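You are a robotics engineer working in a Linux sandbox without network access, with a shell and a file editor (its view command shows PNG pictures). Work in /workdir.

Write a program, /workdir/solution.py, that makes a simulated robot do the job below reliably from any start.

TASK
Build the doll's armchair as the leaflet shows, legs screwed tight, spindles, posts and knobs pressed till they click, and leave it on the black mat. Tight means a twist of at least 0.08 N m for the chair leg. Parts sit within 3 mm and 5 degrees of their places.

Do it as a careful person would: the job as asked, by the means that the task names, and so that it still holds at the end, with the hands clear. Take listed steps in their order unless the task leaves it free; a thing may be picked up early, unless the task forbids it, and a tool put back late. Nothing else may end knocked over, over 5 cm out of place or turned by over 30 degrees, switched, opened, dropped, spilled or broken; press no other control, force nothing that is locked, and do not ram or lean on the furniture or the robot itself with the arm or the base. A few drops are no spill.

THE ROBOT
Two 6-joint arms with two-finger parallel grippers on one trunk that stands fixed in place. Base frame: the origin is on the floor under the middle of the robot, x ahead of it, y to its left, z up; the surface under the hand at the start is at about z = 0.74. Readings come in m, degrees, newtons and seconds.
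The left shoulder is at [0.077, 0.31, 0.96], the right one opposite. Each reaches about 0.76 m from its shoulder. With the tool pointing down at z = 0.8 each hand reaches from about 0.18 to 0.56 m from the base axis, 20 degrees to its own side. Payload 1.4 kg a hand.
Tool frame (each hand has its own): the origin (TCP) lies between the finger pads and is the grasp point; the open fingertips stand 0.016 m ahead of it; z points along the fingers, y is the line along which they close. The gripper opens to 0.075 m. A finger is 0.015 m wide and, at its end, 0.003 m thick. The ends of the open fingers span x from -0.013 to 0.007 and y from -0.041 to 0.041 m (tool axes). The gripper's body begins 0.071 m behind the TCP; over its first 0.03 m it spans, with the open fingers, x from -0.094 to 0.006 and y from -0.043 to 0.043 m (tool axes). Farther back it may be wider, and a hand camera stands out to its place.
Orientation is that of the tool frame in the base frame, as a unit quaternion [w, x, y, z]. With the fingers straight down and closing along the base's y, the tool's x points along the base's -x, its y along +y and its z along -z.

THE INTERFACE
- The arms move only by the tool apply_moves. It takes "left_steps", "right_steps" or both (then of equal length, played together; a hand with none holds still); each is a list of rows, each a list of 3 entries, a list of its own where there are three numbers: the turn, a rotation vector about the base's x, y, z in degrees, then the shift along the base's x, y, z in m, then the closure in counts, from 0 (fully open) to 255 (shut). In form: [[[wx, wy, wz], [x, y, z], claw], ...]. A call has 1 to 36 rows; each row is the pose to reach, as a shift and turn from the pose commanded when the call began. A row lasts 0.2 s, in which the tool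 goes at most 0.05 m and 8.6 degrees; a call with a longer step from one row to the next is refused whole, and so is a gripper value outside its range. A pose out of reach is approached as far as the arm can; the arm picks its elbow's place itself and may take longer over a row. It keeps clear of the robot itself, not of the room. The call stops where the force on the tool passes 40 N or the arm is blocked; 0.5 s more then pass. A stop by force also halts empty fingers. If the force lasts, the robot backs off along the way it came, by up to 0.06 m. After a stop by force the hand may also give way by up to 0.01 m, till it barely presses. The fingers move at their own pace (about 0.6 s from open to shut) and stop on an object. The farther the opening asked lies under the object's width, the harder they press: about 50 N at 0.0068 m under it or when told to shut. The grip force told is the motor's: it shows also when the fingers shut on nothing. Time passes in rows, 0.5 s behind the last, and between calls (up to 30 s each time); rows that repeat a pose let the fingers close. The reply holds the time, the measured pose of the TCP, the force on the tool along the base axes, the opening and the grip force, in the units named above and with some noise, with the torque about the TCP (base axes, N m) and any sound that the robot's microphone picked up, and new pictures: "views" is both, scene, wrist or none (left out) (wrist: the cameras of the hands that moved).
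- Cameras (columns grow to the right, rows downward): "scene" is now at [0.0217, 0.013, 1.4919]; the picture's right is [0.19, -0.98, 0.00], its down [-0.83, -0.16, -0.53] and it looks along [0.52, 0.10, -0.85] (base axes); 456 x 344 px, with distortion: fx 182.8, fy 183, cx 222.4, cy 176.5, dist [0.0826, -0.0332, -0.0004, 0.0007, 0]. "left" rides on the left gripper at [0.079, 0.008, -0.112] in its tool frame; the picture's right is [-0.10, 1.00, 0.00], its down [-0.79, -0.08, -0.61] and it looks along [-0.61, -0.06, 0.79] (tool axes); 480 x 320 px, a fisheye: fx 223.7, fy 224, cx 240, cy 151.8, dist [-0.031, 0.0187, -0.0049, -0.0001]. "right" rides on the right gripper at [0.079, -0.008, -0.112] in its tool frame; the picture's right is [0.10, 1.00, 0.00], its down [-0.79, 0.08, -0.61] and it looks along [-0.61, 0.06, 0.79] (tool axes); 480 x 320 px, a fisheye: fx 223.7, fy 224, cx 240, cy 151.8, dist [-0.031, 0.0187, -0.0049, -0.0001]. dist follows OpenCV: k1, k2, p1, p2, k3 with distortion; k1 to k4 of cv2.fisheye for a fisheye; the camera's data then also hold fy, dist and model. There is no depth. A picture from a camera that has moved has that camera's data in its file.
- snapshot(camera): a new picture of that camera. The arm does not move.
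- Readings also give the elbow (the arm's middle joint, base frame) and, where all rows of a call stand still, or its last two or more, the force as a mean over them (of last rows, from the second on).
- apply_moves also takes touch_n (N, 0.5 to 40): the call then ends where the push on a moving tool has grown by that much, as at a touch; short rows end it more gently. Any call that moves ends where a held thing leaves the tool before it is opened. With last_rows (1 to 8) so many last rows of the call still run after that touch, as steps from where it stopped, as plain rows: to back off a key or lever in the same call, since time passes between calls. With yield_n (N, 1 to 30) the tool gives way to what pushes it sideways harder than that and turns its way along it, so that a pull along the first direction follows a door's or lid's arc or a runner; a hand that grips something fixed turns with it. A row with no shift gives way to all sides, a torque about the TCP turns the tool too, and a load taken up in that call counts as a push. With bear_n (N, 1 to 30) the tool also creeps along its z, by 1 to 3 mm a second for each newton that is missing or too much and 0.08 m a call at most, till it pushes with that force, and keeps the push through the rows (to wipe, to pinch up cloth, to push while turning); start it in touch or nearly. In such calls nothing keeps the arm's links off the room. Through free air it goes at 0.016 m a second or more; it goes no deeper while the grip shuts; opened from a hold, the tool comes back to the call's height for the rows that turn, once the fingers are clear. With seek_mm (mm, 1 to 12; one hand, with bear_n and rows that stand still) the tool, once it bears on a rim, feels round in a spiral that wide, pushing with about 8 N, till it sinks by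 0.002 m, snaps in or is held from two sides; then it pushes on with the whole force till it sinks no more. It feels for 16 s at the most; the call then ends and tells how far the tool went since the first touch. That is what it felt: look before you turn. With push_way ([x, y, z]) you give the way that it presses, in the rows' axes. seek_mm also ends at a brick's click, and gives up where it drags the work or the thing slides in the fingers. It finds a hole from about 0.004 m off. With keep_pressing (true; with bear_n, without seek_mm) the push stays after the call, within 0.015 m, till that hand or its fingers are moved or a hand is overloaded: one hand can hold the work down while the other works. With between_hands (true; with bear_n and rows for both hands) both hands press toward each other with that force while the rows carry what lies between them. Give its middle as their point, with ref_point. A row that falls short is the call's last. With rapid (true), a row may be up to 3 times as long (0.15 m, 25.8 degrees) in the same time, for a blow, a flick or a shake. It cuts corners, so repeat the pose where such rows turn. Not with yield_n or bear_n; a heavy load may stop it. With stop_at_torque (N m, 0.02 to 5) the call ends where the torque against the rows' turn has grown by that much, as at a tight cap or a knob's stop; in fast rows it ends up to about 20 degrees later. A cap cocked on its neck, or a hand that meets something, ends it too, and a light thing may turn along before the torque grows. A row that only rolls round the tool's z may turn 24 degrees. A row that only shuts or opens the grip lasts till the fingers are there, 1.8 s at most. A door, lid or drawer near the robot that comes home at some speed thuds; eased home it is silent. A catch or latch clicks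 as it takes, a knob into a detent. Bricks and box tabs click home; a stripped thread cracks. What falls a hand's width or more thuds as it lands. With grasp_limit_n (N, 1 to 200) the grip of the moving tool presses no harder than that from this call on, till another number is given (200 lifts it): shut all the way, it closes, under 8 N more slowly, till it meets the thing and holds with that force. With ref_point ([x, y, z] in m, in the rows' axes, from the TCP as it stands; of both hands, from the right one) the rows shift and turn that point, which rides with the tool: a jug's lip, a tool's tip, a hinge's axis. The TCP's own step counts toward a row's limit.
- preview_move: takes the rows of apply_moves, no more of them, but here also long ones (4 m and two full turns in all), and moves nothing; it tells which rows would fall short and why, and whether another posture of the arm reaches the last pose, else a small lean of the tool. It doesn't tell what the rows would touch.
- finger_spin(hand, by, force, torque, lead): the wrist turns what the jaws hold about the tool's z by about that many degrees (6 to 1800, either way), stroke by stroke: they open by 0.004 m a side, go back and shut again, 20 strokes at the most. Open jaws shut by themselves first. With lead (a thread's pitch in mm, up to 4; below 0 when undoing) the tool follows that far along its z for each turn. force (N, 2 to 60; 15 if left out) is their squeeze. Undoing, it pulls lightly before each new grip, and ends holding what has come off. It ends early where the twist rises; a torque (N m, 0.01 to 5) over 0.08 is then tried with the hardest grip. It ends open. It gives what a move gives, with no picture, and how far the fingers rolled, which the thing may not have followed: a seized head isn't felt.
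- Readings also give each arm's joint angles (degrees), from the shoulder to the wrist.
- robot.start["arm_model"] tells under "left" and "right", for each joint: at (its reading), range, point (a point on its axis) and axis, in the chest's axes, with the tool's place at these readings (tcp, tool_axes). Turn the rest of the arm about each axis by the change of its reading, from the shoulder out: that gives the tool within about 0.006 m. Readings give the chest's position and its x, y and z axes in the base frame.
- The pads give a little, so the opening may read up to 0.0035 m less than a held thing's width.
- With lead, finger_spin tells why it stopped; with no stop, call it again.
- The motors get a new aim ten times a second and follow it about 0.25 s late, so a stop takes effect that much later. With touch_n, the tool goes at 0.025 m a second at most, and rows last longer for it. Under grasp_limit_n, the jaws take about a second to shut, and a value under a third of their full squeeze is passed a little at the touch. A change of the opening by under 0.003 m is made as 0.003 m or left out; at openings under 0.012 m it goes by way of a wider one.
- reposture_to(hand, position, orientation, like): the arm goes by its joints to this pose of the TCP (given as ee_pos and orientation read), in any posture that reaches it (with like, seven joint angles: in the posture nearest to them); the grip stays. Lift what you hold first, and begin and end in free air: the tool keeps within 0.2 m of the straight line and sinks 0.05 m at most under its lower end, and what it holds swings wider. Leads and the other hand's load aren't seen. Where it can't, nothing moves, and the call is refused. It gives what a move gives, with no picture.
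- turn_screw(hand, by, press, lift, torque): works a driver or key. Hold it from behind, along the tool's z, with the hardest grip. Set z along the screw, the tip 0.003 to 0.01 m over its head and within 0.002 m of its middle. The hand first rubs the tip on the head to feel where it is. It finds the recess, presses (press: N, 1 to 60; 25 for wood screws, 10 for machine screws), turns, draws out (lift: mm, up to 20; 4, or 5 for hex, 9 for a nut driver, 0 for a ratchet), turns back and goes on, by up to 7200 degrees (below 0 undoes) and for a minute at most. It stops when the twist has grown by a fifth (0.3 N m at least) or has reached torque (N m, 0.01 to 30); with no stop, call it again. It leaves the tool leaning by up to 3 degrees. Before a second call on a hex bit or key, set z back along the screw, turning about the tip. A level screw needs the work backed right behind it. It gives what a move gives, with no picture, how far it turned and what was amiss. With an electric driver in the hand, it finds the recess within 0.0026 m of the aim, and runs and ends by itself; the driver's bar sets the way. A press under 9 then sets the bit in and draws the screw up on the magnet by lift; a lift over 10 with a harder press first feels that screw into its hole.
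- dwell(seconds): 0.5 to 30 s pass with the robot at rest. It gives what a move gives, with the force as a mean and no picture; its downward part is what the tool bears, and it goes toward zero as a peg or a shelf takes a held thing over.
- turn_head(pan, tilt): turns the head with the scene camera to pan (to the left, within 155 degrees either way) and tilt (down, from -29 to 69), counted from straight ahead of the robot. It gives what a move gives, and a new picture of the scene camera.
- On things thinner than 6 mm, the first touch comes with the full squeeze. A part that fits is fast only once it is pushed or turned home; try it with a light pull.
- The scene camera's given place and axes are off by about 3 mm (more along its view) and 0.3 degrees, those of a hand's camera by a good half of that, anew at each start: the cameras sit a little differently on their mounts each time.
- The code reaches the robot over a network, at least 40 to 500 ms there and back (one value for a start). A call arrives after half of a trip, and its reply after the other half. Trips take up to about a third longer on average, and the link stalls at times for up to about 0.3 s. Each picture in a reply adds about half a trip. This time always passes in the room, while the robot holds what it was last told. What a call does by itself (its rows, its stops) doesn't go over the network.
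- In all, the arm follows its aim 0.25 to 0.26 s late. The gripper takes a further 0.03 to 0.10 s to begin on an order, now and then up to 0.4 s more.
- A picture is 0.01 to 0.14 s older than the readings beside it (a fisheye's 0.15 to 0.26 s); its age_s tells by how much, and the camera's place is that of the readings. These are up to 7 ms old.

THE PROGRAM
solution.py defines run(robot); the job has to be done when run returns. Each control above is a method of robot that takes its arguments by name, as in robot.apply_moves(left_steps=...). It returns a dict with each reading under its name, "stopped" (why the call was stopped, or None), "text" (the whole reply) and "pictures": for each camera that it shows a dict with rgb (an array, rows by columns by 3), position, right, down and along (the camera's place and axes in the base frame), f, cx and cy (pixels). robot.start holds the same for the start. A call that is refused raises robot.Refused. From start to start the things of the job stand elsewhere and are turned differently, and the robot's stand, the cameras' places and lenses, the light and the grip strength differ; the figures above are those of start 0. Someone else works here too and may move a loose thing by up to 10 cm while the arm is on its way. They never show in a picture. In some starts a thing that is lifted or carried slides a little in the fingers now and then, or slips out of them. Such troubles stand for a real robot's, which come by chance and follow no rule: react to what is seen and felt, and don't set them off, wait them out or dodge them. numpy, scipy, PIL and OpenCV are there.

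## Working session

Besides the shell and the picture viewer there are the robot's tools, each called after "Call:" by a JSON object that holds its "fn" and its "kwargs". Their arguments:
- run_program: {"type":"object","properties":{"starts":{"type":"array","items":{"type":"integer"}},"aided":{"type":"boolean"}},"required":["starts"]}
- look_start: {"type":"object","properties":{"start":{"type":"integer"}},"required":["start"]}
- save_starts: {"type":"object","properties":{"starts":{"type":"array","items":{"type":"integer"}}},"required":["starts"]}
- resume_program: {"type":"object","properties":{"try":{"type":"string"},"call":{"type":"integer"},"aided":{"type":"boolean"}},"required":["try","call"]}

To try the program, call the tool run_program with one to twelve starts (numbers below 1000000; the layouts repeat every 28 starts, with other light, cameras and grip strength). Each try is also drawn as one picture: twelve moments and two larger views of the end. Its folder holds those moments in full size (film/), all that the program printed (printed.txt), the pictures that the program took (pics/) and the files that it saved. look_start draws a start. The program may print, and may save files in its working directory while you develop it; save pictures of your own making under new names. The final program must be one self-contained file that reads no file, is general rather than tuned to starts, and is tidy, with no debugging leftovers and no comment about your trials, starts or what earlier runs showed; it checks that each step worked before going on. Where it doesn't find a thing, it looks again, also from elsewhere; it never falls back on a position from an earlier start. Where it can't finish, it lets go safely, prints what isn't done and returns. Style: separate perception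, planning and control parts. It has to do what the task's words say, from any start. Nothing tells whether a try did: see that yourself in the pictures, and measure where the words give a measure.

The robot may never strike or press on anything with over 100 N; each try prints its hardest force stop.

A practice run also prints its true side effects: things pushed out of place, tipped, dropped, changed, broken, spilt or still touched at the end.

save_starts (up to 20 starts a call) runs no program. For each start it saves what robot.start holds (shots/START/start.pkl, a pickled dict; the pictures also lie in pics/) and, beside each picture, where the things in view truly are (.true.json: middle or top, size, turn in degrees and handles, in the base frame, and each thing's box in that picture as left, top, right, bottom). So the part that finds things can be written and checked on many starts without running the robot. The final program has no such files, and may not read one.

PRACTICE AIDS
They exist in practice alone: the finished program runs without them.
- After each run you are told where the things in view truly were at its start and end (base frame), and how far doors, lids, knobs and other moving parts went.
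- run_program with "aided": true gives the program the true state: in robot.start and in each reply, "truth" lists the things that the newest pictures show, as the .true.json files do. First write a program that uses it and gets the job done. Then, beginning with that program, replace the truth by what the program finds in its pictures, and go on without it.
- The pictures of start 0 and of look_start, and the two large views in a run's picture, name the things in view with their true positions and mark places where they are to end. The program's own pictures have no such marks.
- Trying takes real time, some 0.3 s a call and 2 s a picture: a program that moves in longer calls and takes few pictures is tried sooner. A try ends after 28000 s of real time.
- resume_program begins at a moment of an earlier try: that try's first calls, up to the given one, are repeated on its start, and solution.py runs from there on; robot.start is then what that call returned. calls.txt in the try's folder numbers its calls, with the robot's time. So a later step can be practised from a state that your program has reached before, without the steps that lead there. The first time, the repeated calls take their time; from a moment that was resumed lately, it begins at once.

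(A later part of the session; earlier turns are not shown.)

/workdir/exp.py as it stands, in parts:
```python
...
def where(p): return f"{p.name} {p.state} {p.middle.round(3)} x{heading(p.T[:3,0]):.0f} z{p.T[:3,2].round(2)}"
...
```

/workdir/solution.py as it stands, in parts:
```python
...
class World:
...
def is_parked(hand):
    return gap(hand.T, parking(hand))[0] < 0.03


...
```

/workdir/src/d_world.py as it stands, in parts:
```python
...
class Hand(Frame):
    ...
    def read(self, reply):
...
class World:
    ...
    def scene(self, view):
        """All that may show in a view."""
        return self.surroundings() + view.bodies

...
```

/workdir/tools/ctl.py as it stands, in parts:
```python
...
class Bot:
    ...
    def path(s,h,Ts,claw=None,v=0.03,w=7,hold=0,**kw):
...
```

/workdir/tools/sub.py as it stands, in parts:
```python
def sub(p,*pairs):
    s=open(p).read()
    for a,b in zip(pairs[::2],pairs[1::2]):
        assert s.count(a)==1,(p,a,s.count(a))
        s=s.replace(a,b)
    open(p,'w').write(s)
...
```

```bash
cd /workdir; export OMP_NUM_THREADS=1; cat src/b2_kinematics.py | sed -n 5,76p; head -12 runs/026_start191/printed.txt | cut -c1-140; python3 - <<'E'
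import cv2,glob,os,numpy as np
ims=[]
for r in (195,189,191):
    f=sorted(glob.glob(f'/workdir/runs/026_start{r}/pics/*scene.png'),key=lambda f:int(os.path.basename(f).split('_')[0]))[-1]
    im=cv2.resize(cv2.imread(f)[30:230,60:380],None,fx=3,fy=3,interpolation=cv2.INTER_CUBIC); cv2.putText(im,f'{r} '+os.path.basename(f),(5,25),0,0.8,(0,255,255),2); ims.append(im)
f=sorted(glob.glob('/workdir/runs/026_start191/film/*.png'))[-1]; ims.append(cv2.resize(cv2.imread(f),(960,600)))
cv2.imwrite('/workdir/view/b.png',np.vstack([np.hstack(ims[:2]),np.hstack(ims[2:])]))
E
ls runs/026_start191/pics/*.png | xargs -n1 basename | sort -n | tail -5
```

```text
# ======================================================================================

UPPER_ARM = 0.264
FOREARM = (0.245, 0.060)
WRIST_LINK = 0.074
WRIST_IN_TOOL = vec(-0.044, 0, -0.1663)
TOOL_AT_REST = np.array([[0.0, 0, 1], [0, 1, 0], [-1, 0, 0]])
JOINT_AXES = (2, 1, 1, 1, 2, 0)
JOINT_LIMITS = vec([(-100, 100), (-88, 118), (2, 175), (-88, 88), (-88, 88), (-118, 118)])


def tool_pose(position, bearing=0.0, lean=0.0, roll=0.0):
    """A tool pose that leans from straight down towards a bearing, and is then rolled about its own z."""
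    return pose(position) @ turn(z=bearing) @ turn(y=180 - lean) @ turn(z=roll)


def turns(axis, angles):
    """A stack of turns about one axis."""
    out = np.tile(np.eye(4), np.shape(angles) + (1, 1))
    i, j = (axis + 1) % 3, (axis + 2) % 3
    out[..., i, i] = out[..., j, j] = np.cos(np.radians(angles))
    out[..., j, i] = np.sin(np.radians(angles))
    out[..., i, j] = -out[..., j, i]
    return out


def leeway(q):
    """How many degrees the joints keep from their limits, and the arm from being stretched out."""
    free = np.minimum(q - JOINT_LIMITS[:, 0], JOINT_LIMITS[:, 1] - q).min(-1)
    return np.nan_to_num(np.minimum(free, (q[..., 2] - 24) / 2), nan=-90)


class Linkage:
    """One arm. Its methods take single poses or joint vectors as well as stacks of them."""

    def __init__(self, side):
        self.sign = 1 if side == "left" else -1
        self.foot = vec(0.06, 0.3 * self.sign, 0.96)
        self.offsets = [pose(self.foot), shift(0.02), shift(z=UPPER_ARM) @ turn(y=-90),
                        shift(FOREARM[0], 0, FOREARM[1]), shift(WRIST_LINK), np.eye(4)]
        self.flange = pose(rotation=TOOL_AT_REST) @ pose(-WRIST_IN_TOOL)

    def links(self, q):
        """The frames at the six joints, and at the tool."""
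        steps = [offset @ turns(axis, q[..., i]) for i, (offset, axis) in enumerate(zip(self.offsets, JOINT_AXES))]
        return list(itertools.accumulate(steps + [self.flange], np.matmul))

    def tool(self, q):
        return self.links(q)[-1]

    def jacobian(self, q):
        """The tool's turn and shift, in base axes, for a radian of each joint."""
        links = self.links(q)
        axes = np.stack([link[..., :3, k] for link, k in zip(links, JOINT_AXES)], -1)
        levers = np.stack([origin(links[-1]) - origin(link) for link in links[:6]], -1)
        return np.concatenate([axes, np.cross(axes, levers, axis=-2)], -2)

    def joints(self, T):
        """The joint angles for a tool pose; not a number if the arm is too short. Limits are not checked."""
        wrist = T[..., :3, :3] @ WRIST_IN_TOOL + origin(T) - self.foot
        base = np.arctan2(wrist[..., 1], wrist[..., 0])
        hand = turns(2, -np.degrees(base))[..., :3, :3] @ T[..., :3, :3] @ TOOL_AT_REST.T
        pitch = np.pi / 2 + wrap(np.arctan2(-hand[..., 2, 0], hand[..., 0, 0]) - np.pi / 2, 2 * np.pi)
        out = np.hypot(wrist[..., 0], wrist[..., 1]) - 0.02 - WRIST_LINK * np.cos(pitch)
        up = wrist[..., 2] + WRIST_LINK * np.sin(pitch)
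        forearm = math.hypot(*FOREARM)
        cosine = (out ** 2 + up ** 2 - UPPER_ARM ** 2 - forearm ** 2) / (2 * UPPER_ARM * forearm)
        bend = np.arccos(np.where(np.abs(cosine) < 1, cosine, np.nan))
        shoulder = np.arctan2(out, up) - np.arctan2(forearm * np.sin(bend), UPPER_ARM + forearm * np.cos(bend))
        elbow = bend + math.atan2(FOREARM[1], FOREARM[0])
        yaw, roll = np.arcsin(np.clip(hand[..., 1, 0], -1, 1)), np.arctan2(-hand[..., 1, 2], hand[..., 1, 1])
        return np.degrees(np.stack([base, shoulder, elbow, pitch - shoulder - elbow + np.pi / 2, yaw, roll], -1))
Trouble: the knob is not where it should be
Trouble: the knob is not where it should be
Trouble: the knob is not found
Trouble: the knob is not found
Trouble: the knob is not found
Trouble: the left hand was stopped: out of reach, approached as far as the arm can: row 8 (row 8: the arm can't take that pose from this pos
Trouble: the left hand was stopped: out of reach, approached as far as the arm can: row 7 (row 7: the arm can't take that pose from this pos
Trouble: the left hand was stopped: out of reach, approached as far as the arm can: row 35 (row 35: joint 4 at its end (1 is at the shoulder
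  r = _umath_linalg.det(a, signature=signature)
Trouble: SVD did not converge
Trouble: SVD did not converge
1504_left.png
1506_right.png
1513_scene.png
1515_right.png
1517_right.png
```

View /workdir/view/b.png

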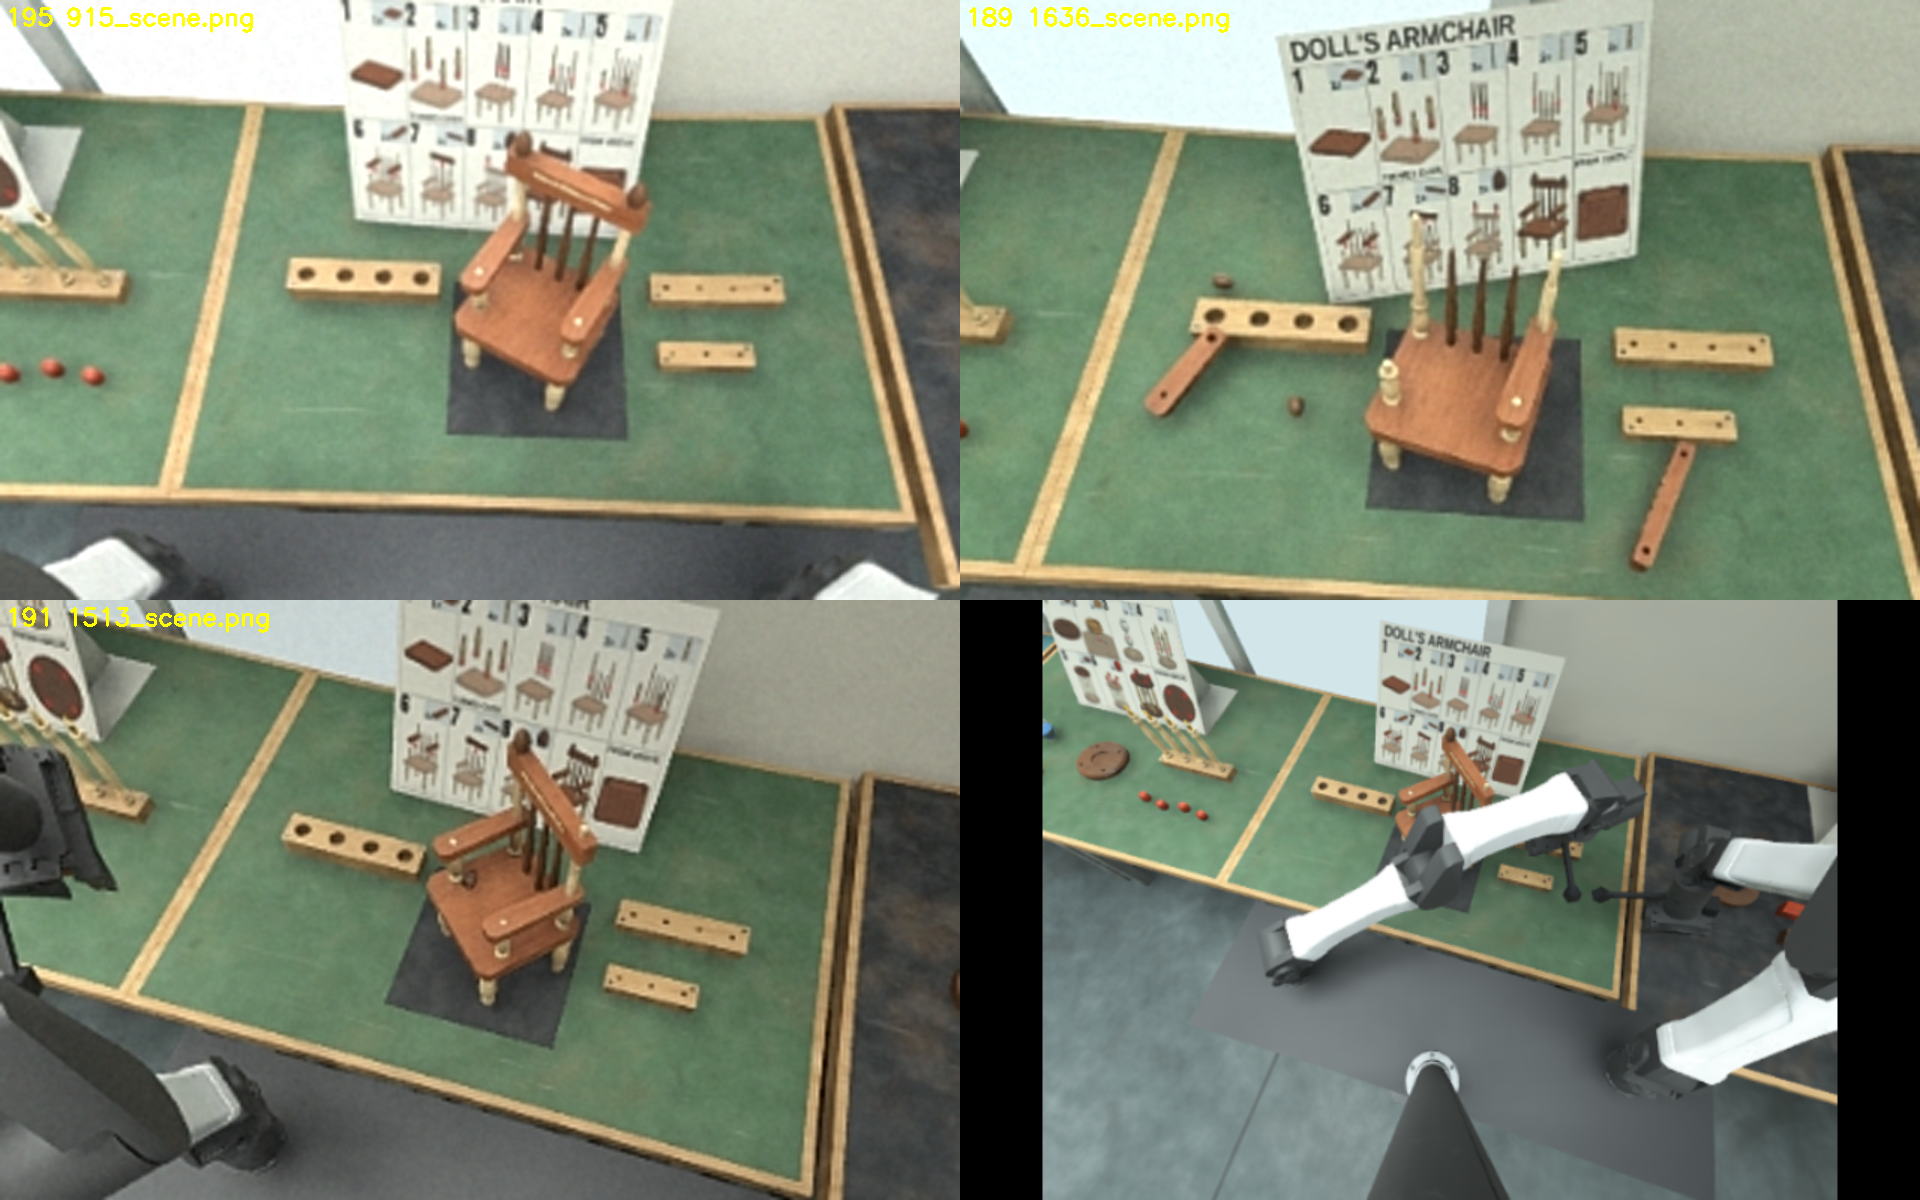

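```bash
cd /workdir; cat tools/sub.py; grep -n "def joints" -A45 src/b2_kinematics.py; grep -n "\.joints(" src/*.py
```

```text
def sub(p,*pairs):
    s=open(p).read()
    for a,b in zip(pairs[::2],pairs[1::2]):
        assert s.count(a)==1,(p,a,s.count(a))
        s=s.replace(a,b)
    open(p,'w').write(s)
def between(p,a,b,new):
    s=open(p).read(); i=s.index(a); j=s.index(b,i) if b else len(s)
    open(p,'w').write(s[:i]+new+s[j:])
62:    def joints(self, T):
63-        """The joint angles for a tool pose; not a number if the arm is too short. Limits are not checked."""
64-        wrist = T[..., :3, :3] @ WRIST_IN_TOOL + origin(T) - self.foot
65-        base = np.arctan2(wrist[..., 1], wrist[..., 0])
66-        hand = turns(2, -np.degrees(base))[..., :3, :3] @ T[..., :3, :3] @ TOOL_AT_REST.T
67-        pitch = np.pi / 2 + wrap(np.arctan2(-hand[..., 2, 0], hand[..., 0, 0]) - np.pi / 2, 2 * np.pi)
68-        out = np.hypot(wrist[..., 0], wrist[..., 1]) - 0.02 - WRIST_LINK * np.cos(pitch)
69-        up = wrist[..., 2] + WRIST_LINK * np.sin(pitch)
70-        forearm = math.hypot(*FOREARM)
71-        cosine = (out ** 2 + up ** 2 - UPPER_ARM ** 2 - forearm ** 2) / (2 * UPPER_ARM * forearm)
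72-        bend = np.arccos(np.where(np.abs(cosine) < 1, cosine, np.nan))
73-        shoulder = np.arctan2(out, up) - np.arctan2(forearm * np.sin(bend), UPPER_ARM + forearm * np.cos(bend))
74-        elbow = bend + math.atan2(FOREARM[1], FOREARM[0])
75-        yaw, roll = np.arcsin(np.clip(hand[..., 1, 0], -1, 1)), np.arctan2(-hand[..., 1, 2], hand[..., 1, 1])
76-        return np.degrees(np.stack([base, shoulder, elbow, pitch - shoulder - elbow + np.pi / 2, yaw, roll], -1))
src/d_world.py:89:        motors = self.linkage.joints(pose(reply[self.side + "_ee_pos"], Rotation.from_quat(quaternion).as_matrix()))
src/d_world.py:118:        return self.linkage.joints(T @ inverse(self.error_at(USUAL_POSTURE)))
src/d_world.py:123:            q = self.linkage.joints(T @ inverse(self.error_at(np.where(np.isnan(q), STRETCHED, q))))
src/e_planning.py:107:        q = self.hand.linkage.joints(tools)
```

```bash
cd /workdir; grep -n "def read" -B2 -A30 src/d_world.py; cat tools/libw.py; cat tools/build.sh; cmp solution.py bak/solution_run26.py && echo same
```

```text
85-        self.shunned, self.barred, self.wariness = [], [], 0.0
86-
87:    def read(self, reply):
88-        quaternion = np.roll(reply[self.side + "_orientation"], -1)
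89-        motors = self.linkage.joints(pose(reply[self.side + "_ee_pos"], Rotation.from_quat(quaternion).as_matrix()))
90-        self.q = motors if self.q is None else np.clip(self.q, motors - BACKLASH, motors + BACKLASH)
91-        self.reading = self.linkage.tool(self.q)
92-        self.width = reply[self.side + "_gripper_width"]
93-        self.local, self.doubt = self.reading @ self.error_at(self.q), self.misreading.doubt(self.q)
94-        self.things = self.body(self, self.q, self.width)
95-
96-    def body(self, tool, q, width):
97-        """The fingers, the housing, the camera's case and the links, for a tool frame and its joint angles."""
98-        frames = self.linkage.links(q)
99-        things = [Thing("finger", shapes, shift(y=sign * width / 2), parent=tool) for sign, shapes in FINGERS.items()]
100-        things += [Thing("housing", HOUSING, np.eye(4), parent=tool), Thing("camera", CAMERA, np.eye(4), parent=tool)]
101-        return things + [Thing("link", shapes, frames[joint] @ place) for joint, place, shapes in LINKS]
102-
103-    def body_at(self, T, width):
104-        return self.body(Frame(T), self.rough_joints(T), width)
105-
106-    def sees(self, point, within=0.35):
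107-        sight = carry(inverse(self.camera.T), point)
108-        return length(sight) < within and angle_between(sight, vec(0, 0, 1)) < 45
109-
110-    def learn(self):
111-        self.misreading.learn(self.q, twist_of(inverse(self.reading) @ self.local), self.doubt)
112-
113-    def error_at(self, q):
114-        return pose_of(self.misreading.twist(q))
115-
116-    def rough_joints(self, T):
117-        """About what the joints read when the tool is truly at this pose, or at each of a stack."""
exec(open('/workdir/tools/libd.py').read())
def true_world(s):
    b,T=pickle.load(open(f'/workdir/worlds/{s}.pkl','rb')); w=loads(b); arms=iter(w.parts[1:3])
    for h in w.hands: h.forget_trouble(); h.visited=np.zeros((0,6))
    for t in T['things']:
        c=t.get('centre')
        if t['name']=='chair seat': w.chair.local=shift(c[0],c[1],MAT_TOP)@turn(z=t['yaw']-90)@turn(x=180); w.chair.state='loose'
        if t['name']=='chair arm': p=next(arms); p.local=shift(c[0],c[1],TABLE)@turn(z=t['yaw']+90); p.state='loose'
        if t['name']=='crest rail': p=w.parts[3]; p.local=shift(c[0],c[1],TABLE)@turn(z=t['yaw']-90); p.state='loose'
    return w
def mount(w,seating):
    p=next(p for p in w.parts if p.name==seating.name and p.state!='mounted'); p.parent,p.local,p.state=w.chair,seating.pose,'mounted'; return p
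#!/bin/bash
# build.sh [experiment.py [checkpoint.pkl]]
cd /workdir
if [ -z "$1" ]; then cat src/*.py > solution.py; else
{ cat src/*.py tools/dbg.py; if [ -n "$2" ]; then echo "STATE='$(base64 -w0 $2)'"; else echo "STATE=None"; fi; cat $1; } > solution.py; fi
python3 -m py_compile solution.py && echo built
same
```

```bash
cd /workdir; python3 - <<'E'
exec(open('tools/sub.py').read())
sub('src/b2_kinematics.py',
 'def joints(self, T):\n        """The joint angles for a tool pose; not a number if the arm is too short. Limits are not checked."""',
 'def joints(self, T, reached=False):\n        """The joint angles for a tool pose; not a number if the arm is too short, unless it has reached it. Limits are not checked."""',
 'bend = np.arccos(np.where(np.abs(cosine) < 1, cosine, np.nan))',
 'bend = np.arccos(np.clip(cosine, -1, 1) if reached else np.where(np.abs(cosine) < 1, cosine, np.nan))')
sub('src/d_world.py',
 'Rotation.from_quat(quaternion).as_matrix()))\n        self.q',
 'Rotation.from_quat(quaternion).as_matrix()), reached=True)\n        self.q')
E
bash tools/build.sh; awk 'length>140' solution.py | wc -l; diff bak/solution_run26.py solution.py; grep -n "def is_parked" -A8 solution.py; grep -n "def clear_away" -A28 solution.py; grep -n "^def run" -A30 solution.py; ls; ls -d */*026* */*/*191* 2>/dev/null | head
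```

```text
built
0
574,575c574,575
<     def joints(self, T):
<         """The joint angles for a tool pose; not a number if the arm is too short. Limits are not checked."""
---
>     def joints(self, T, reached=False):
>         """The joint angles for a tool pose; not a number if the arm is too short, unless it has reached it. Limits are not checked."""
584c584
<         bend = np.arccos(np.where(np.abs(cosine) < 1, cosine, np.nan))
---
>         bend = np.arccos(np.clip(cosine, -1, 1) if reached else np.where(np.abs(cosine) < 1, cosine, np.nan))
985c985
<         motors = self.linkage.joints(pose(reply[self.side + "_ee_pos"], Rotation.from_quat(quaternion).as_matrix()))
---
>         motors = self.linkage.joints(pose(reply[self.side + "_ee_pos"], Rotation.from_quat(quaternion).as_matrix()), reached=True)
2275:def is_parked(hand):
2276-    return gap(hand.T, parking(hand))[0] < 0.03
2277-
2278-
2279-class Skills:
2280-    def __init__(self, rig):
2281-        self.rig, self.world, self.chair = rig, rig.world, rig.world.chair
2282-
2283-    def look(self, cameras, *parts, least=FOUND):
3000:    def clear_away(self):
3001-        """Let go of everything and park the hands. Each has several turns, since the other may be in its way at first."""
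3002-        for hand in self.world.hands * 3:
3003-            if is_parked(hand) and not hand.held:
3004-                continue
3005-            with contextlib.suppress(Stuck, ValueError):
3006-                self.rig.exert(hand)
3007-                if hand.held:
3008-                    self.let_go(hand)
3009-            with contextlib.suppress(Stuck, ValueError):
3010-                if self.rig.servos[hand].claw == claw_for(0) and not hand.held:
3011-                    self.rig.set_opening(hand, hand.width + 2 * FINGER_GAP)
3012-                if Space(self.world, hand).clearance(hand.q[None])[0] < ROUTE_MARGIN:
3013-                    self.fitter.withdraw(hand)
3014-                self.fitter.park(hand)
3015-
3016-    def left_undone(self):
3017-        undone = [f"{len(places)} x {places[0].name}" for seatings in [LEG_SEATINGS] + UPPER_SEATINGS
3018-                  if (places := self.open_places(seatings))]
3019-        return undone + ["standing the chair on the mat"] * (not self.world.stands_on_mat())
3020-
3021-
3022-def run(robot):
3023-    job = Job(Rig(robot, World(robot.start)))
3024-    try:
3025-        job.get_ready()
3026-        job.assemble()
3027-    except Stuck as trouble:
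3028-        print("Giving up:", trouble)
3022:def run(robot):
3023-    job = Job(Rig(robot, World(robot.start)))
3024-    try:
3025-        job.get_ready()
3026-        job.assemble()
3027-    except Stuck as trouble:
3028-        print("Giving up:", trouble)
3029-    finally:
3030-        job.clear_away()
3031-    undone = job.left_undone()
3032-    print("Not done: " + ", ".join(undone) if undone else "The chair is built and stands on the mat.")
__pycache__
bak
exp.py
exp1.py
exp2.py
exp3.py
exp_full.py
old
pics
runs
shots
solution.py
src
start0
t1.py
t10.py
t11.py
t12.py
t13.py
t14.py
t15.py
t16.py
t17.py
t18.py
t19.py
t2.py
t20.py
t21.py
t22.py
t23.py
t24.py
t25.py
t26.py
t3.py
t4.py
t5.py
t6.py
t7.py
t8.py
t9.py
tools
view
worlds
runs/026_start187
runs/026_start188
runs/026_start189
runs/026_start190
runs/026_start191
runs/026_start192
runs/026_start194
runs/026_start195
runs/026_start197
runs/026_start208
```

```bash
cd /workdir; tail -n 25 runs/026_start191/printed.txt | cut -c1-250; tail -n 3 runs/026_start191/calls.txt | cut -c1-400
timeout 120 python3 - <<'E'
import pickle, importlib.util, numpy as np, copy
from scipy.spatial.transform import Rotation
def load(p,n):
    s=importlib.util.spec_from_file_location(n,p); m=importlib.util.module_from_spec(s); s.loader.exec_module(m); return m
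old,new=load('bak/solution_run26.py','old'),load('solution.py','new')
st=pickle.load(open('shots/0/start.pkl','rb'))
wo,wn=old.World(st),new.World(st)
rng=np.random.default_rng(0)
same=nan_old=nan_new=diff=0
for ho,hn in zip(wo.hands,wn.hands):
    for _ in range(1500):
        r=dict(st)
        r[ho.side+'_ee_pos']=list(np.array(st[ho.side+'_ee_pos'])+rng.uniform([-0.05,-0.3,-0.2],[0.5,0.3,0.2]))
        q=(Rotation.from_rotvec(rng.normal(0,0.4,3))*Rotation.from_quat(np.roll(st[ho.side+'_orientation'],-1))).as_quat()
        r[ho.side+'_orientation']=list(np.roll(q,1))
        ho.q=hn.q=None
        try:
            ho.read(r); bad=not np.isfinite(ho.q).all()
        except Exception: bad=True
        hn.read(r); new.is_parked(hn)
        nan_new+=not (np.isfinite(hn.q).all() and np.isfinite(hn.T).all())
        if bad: nan_old+=1
        elif np.array_equal(ho.q,hn.q) and np.array_equal(ho.T,hn.T): same+=1
        else: diff+=1
print('identical',same,'differ',diff,'NaN old',nan_old,'NaN new',nan_new)
E
grep -nE "open\(|pickle|truth|STATE" solution.py | head
```

```text
  File "<frozen runpy>", line 88, in _run_code
  File "solution.py", line 3030, in run
    job.clear_away()
    ~~~~~~~~~~~~~~^^
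  File "solution.py", line 3003, in clear_away
    if is_parked(hand) and not hand.held:
       ~~~~~~~~~^^^^^^
  File "solution.py", line 2276, in is_parked
    return gap(hand.T, parking(hand))[0] < 0.03
           ~~~^^^^^^^^^^^^^^^^^^^^^^^
  File "solution.py", line 117, in gap
    return length(origin(A) - origin(B)), length(rotvec_of(B[:3, :3] @ A[:3, :3].T))
                                                 ~~~~~~~~~^^^^^^^^^^^^^^^^^^^^^^^^^
  File "solution.py", line 73, in rotvec_of
    return np.degrees(Rotation.from_matrix(rotation).as_rotvec())
                      ~~~~~~~~~~~~~~~~~~~~^^^^^^^^^^
  File "scipy/spatial/transform/_rotation.pyx", line 1159, in scipy.spatial.transform._rotation.Rotation.from_matrix
    u, s, vh = gufunc(a, signature=signature)
               ~~~~~~^^^^^^^^^^^^^^^^^^^^^^^^
    raise LinAlgError("SVD did not converge")
numpy.linalg.LinAlgError: SVD did not converge
1451 3053.7 s apply_moves
1452 3054.7 s apply_moves
1453 3055.7 s apply_moves
identical 1028 differ 0 NaN old 1972 NaN new 0
```

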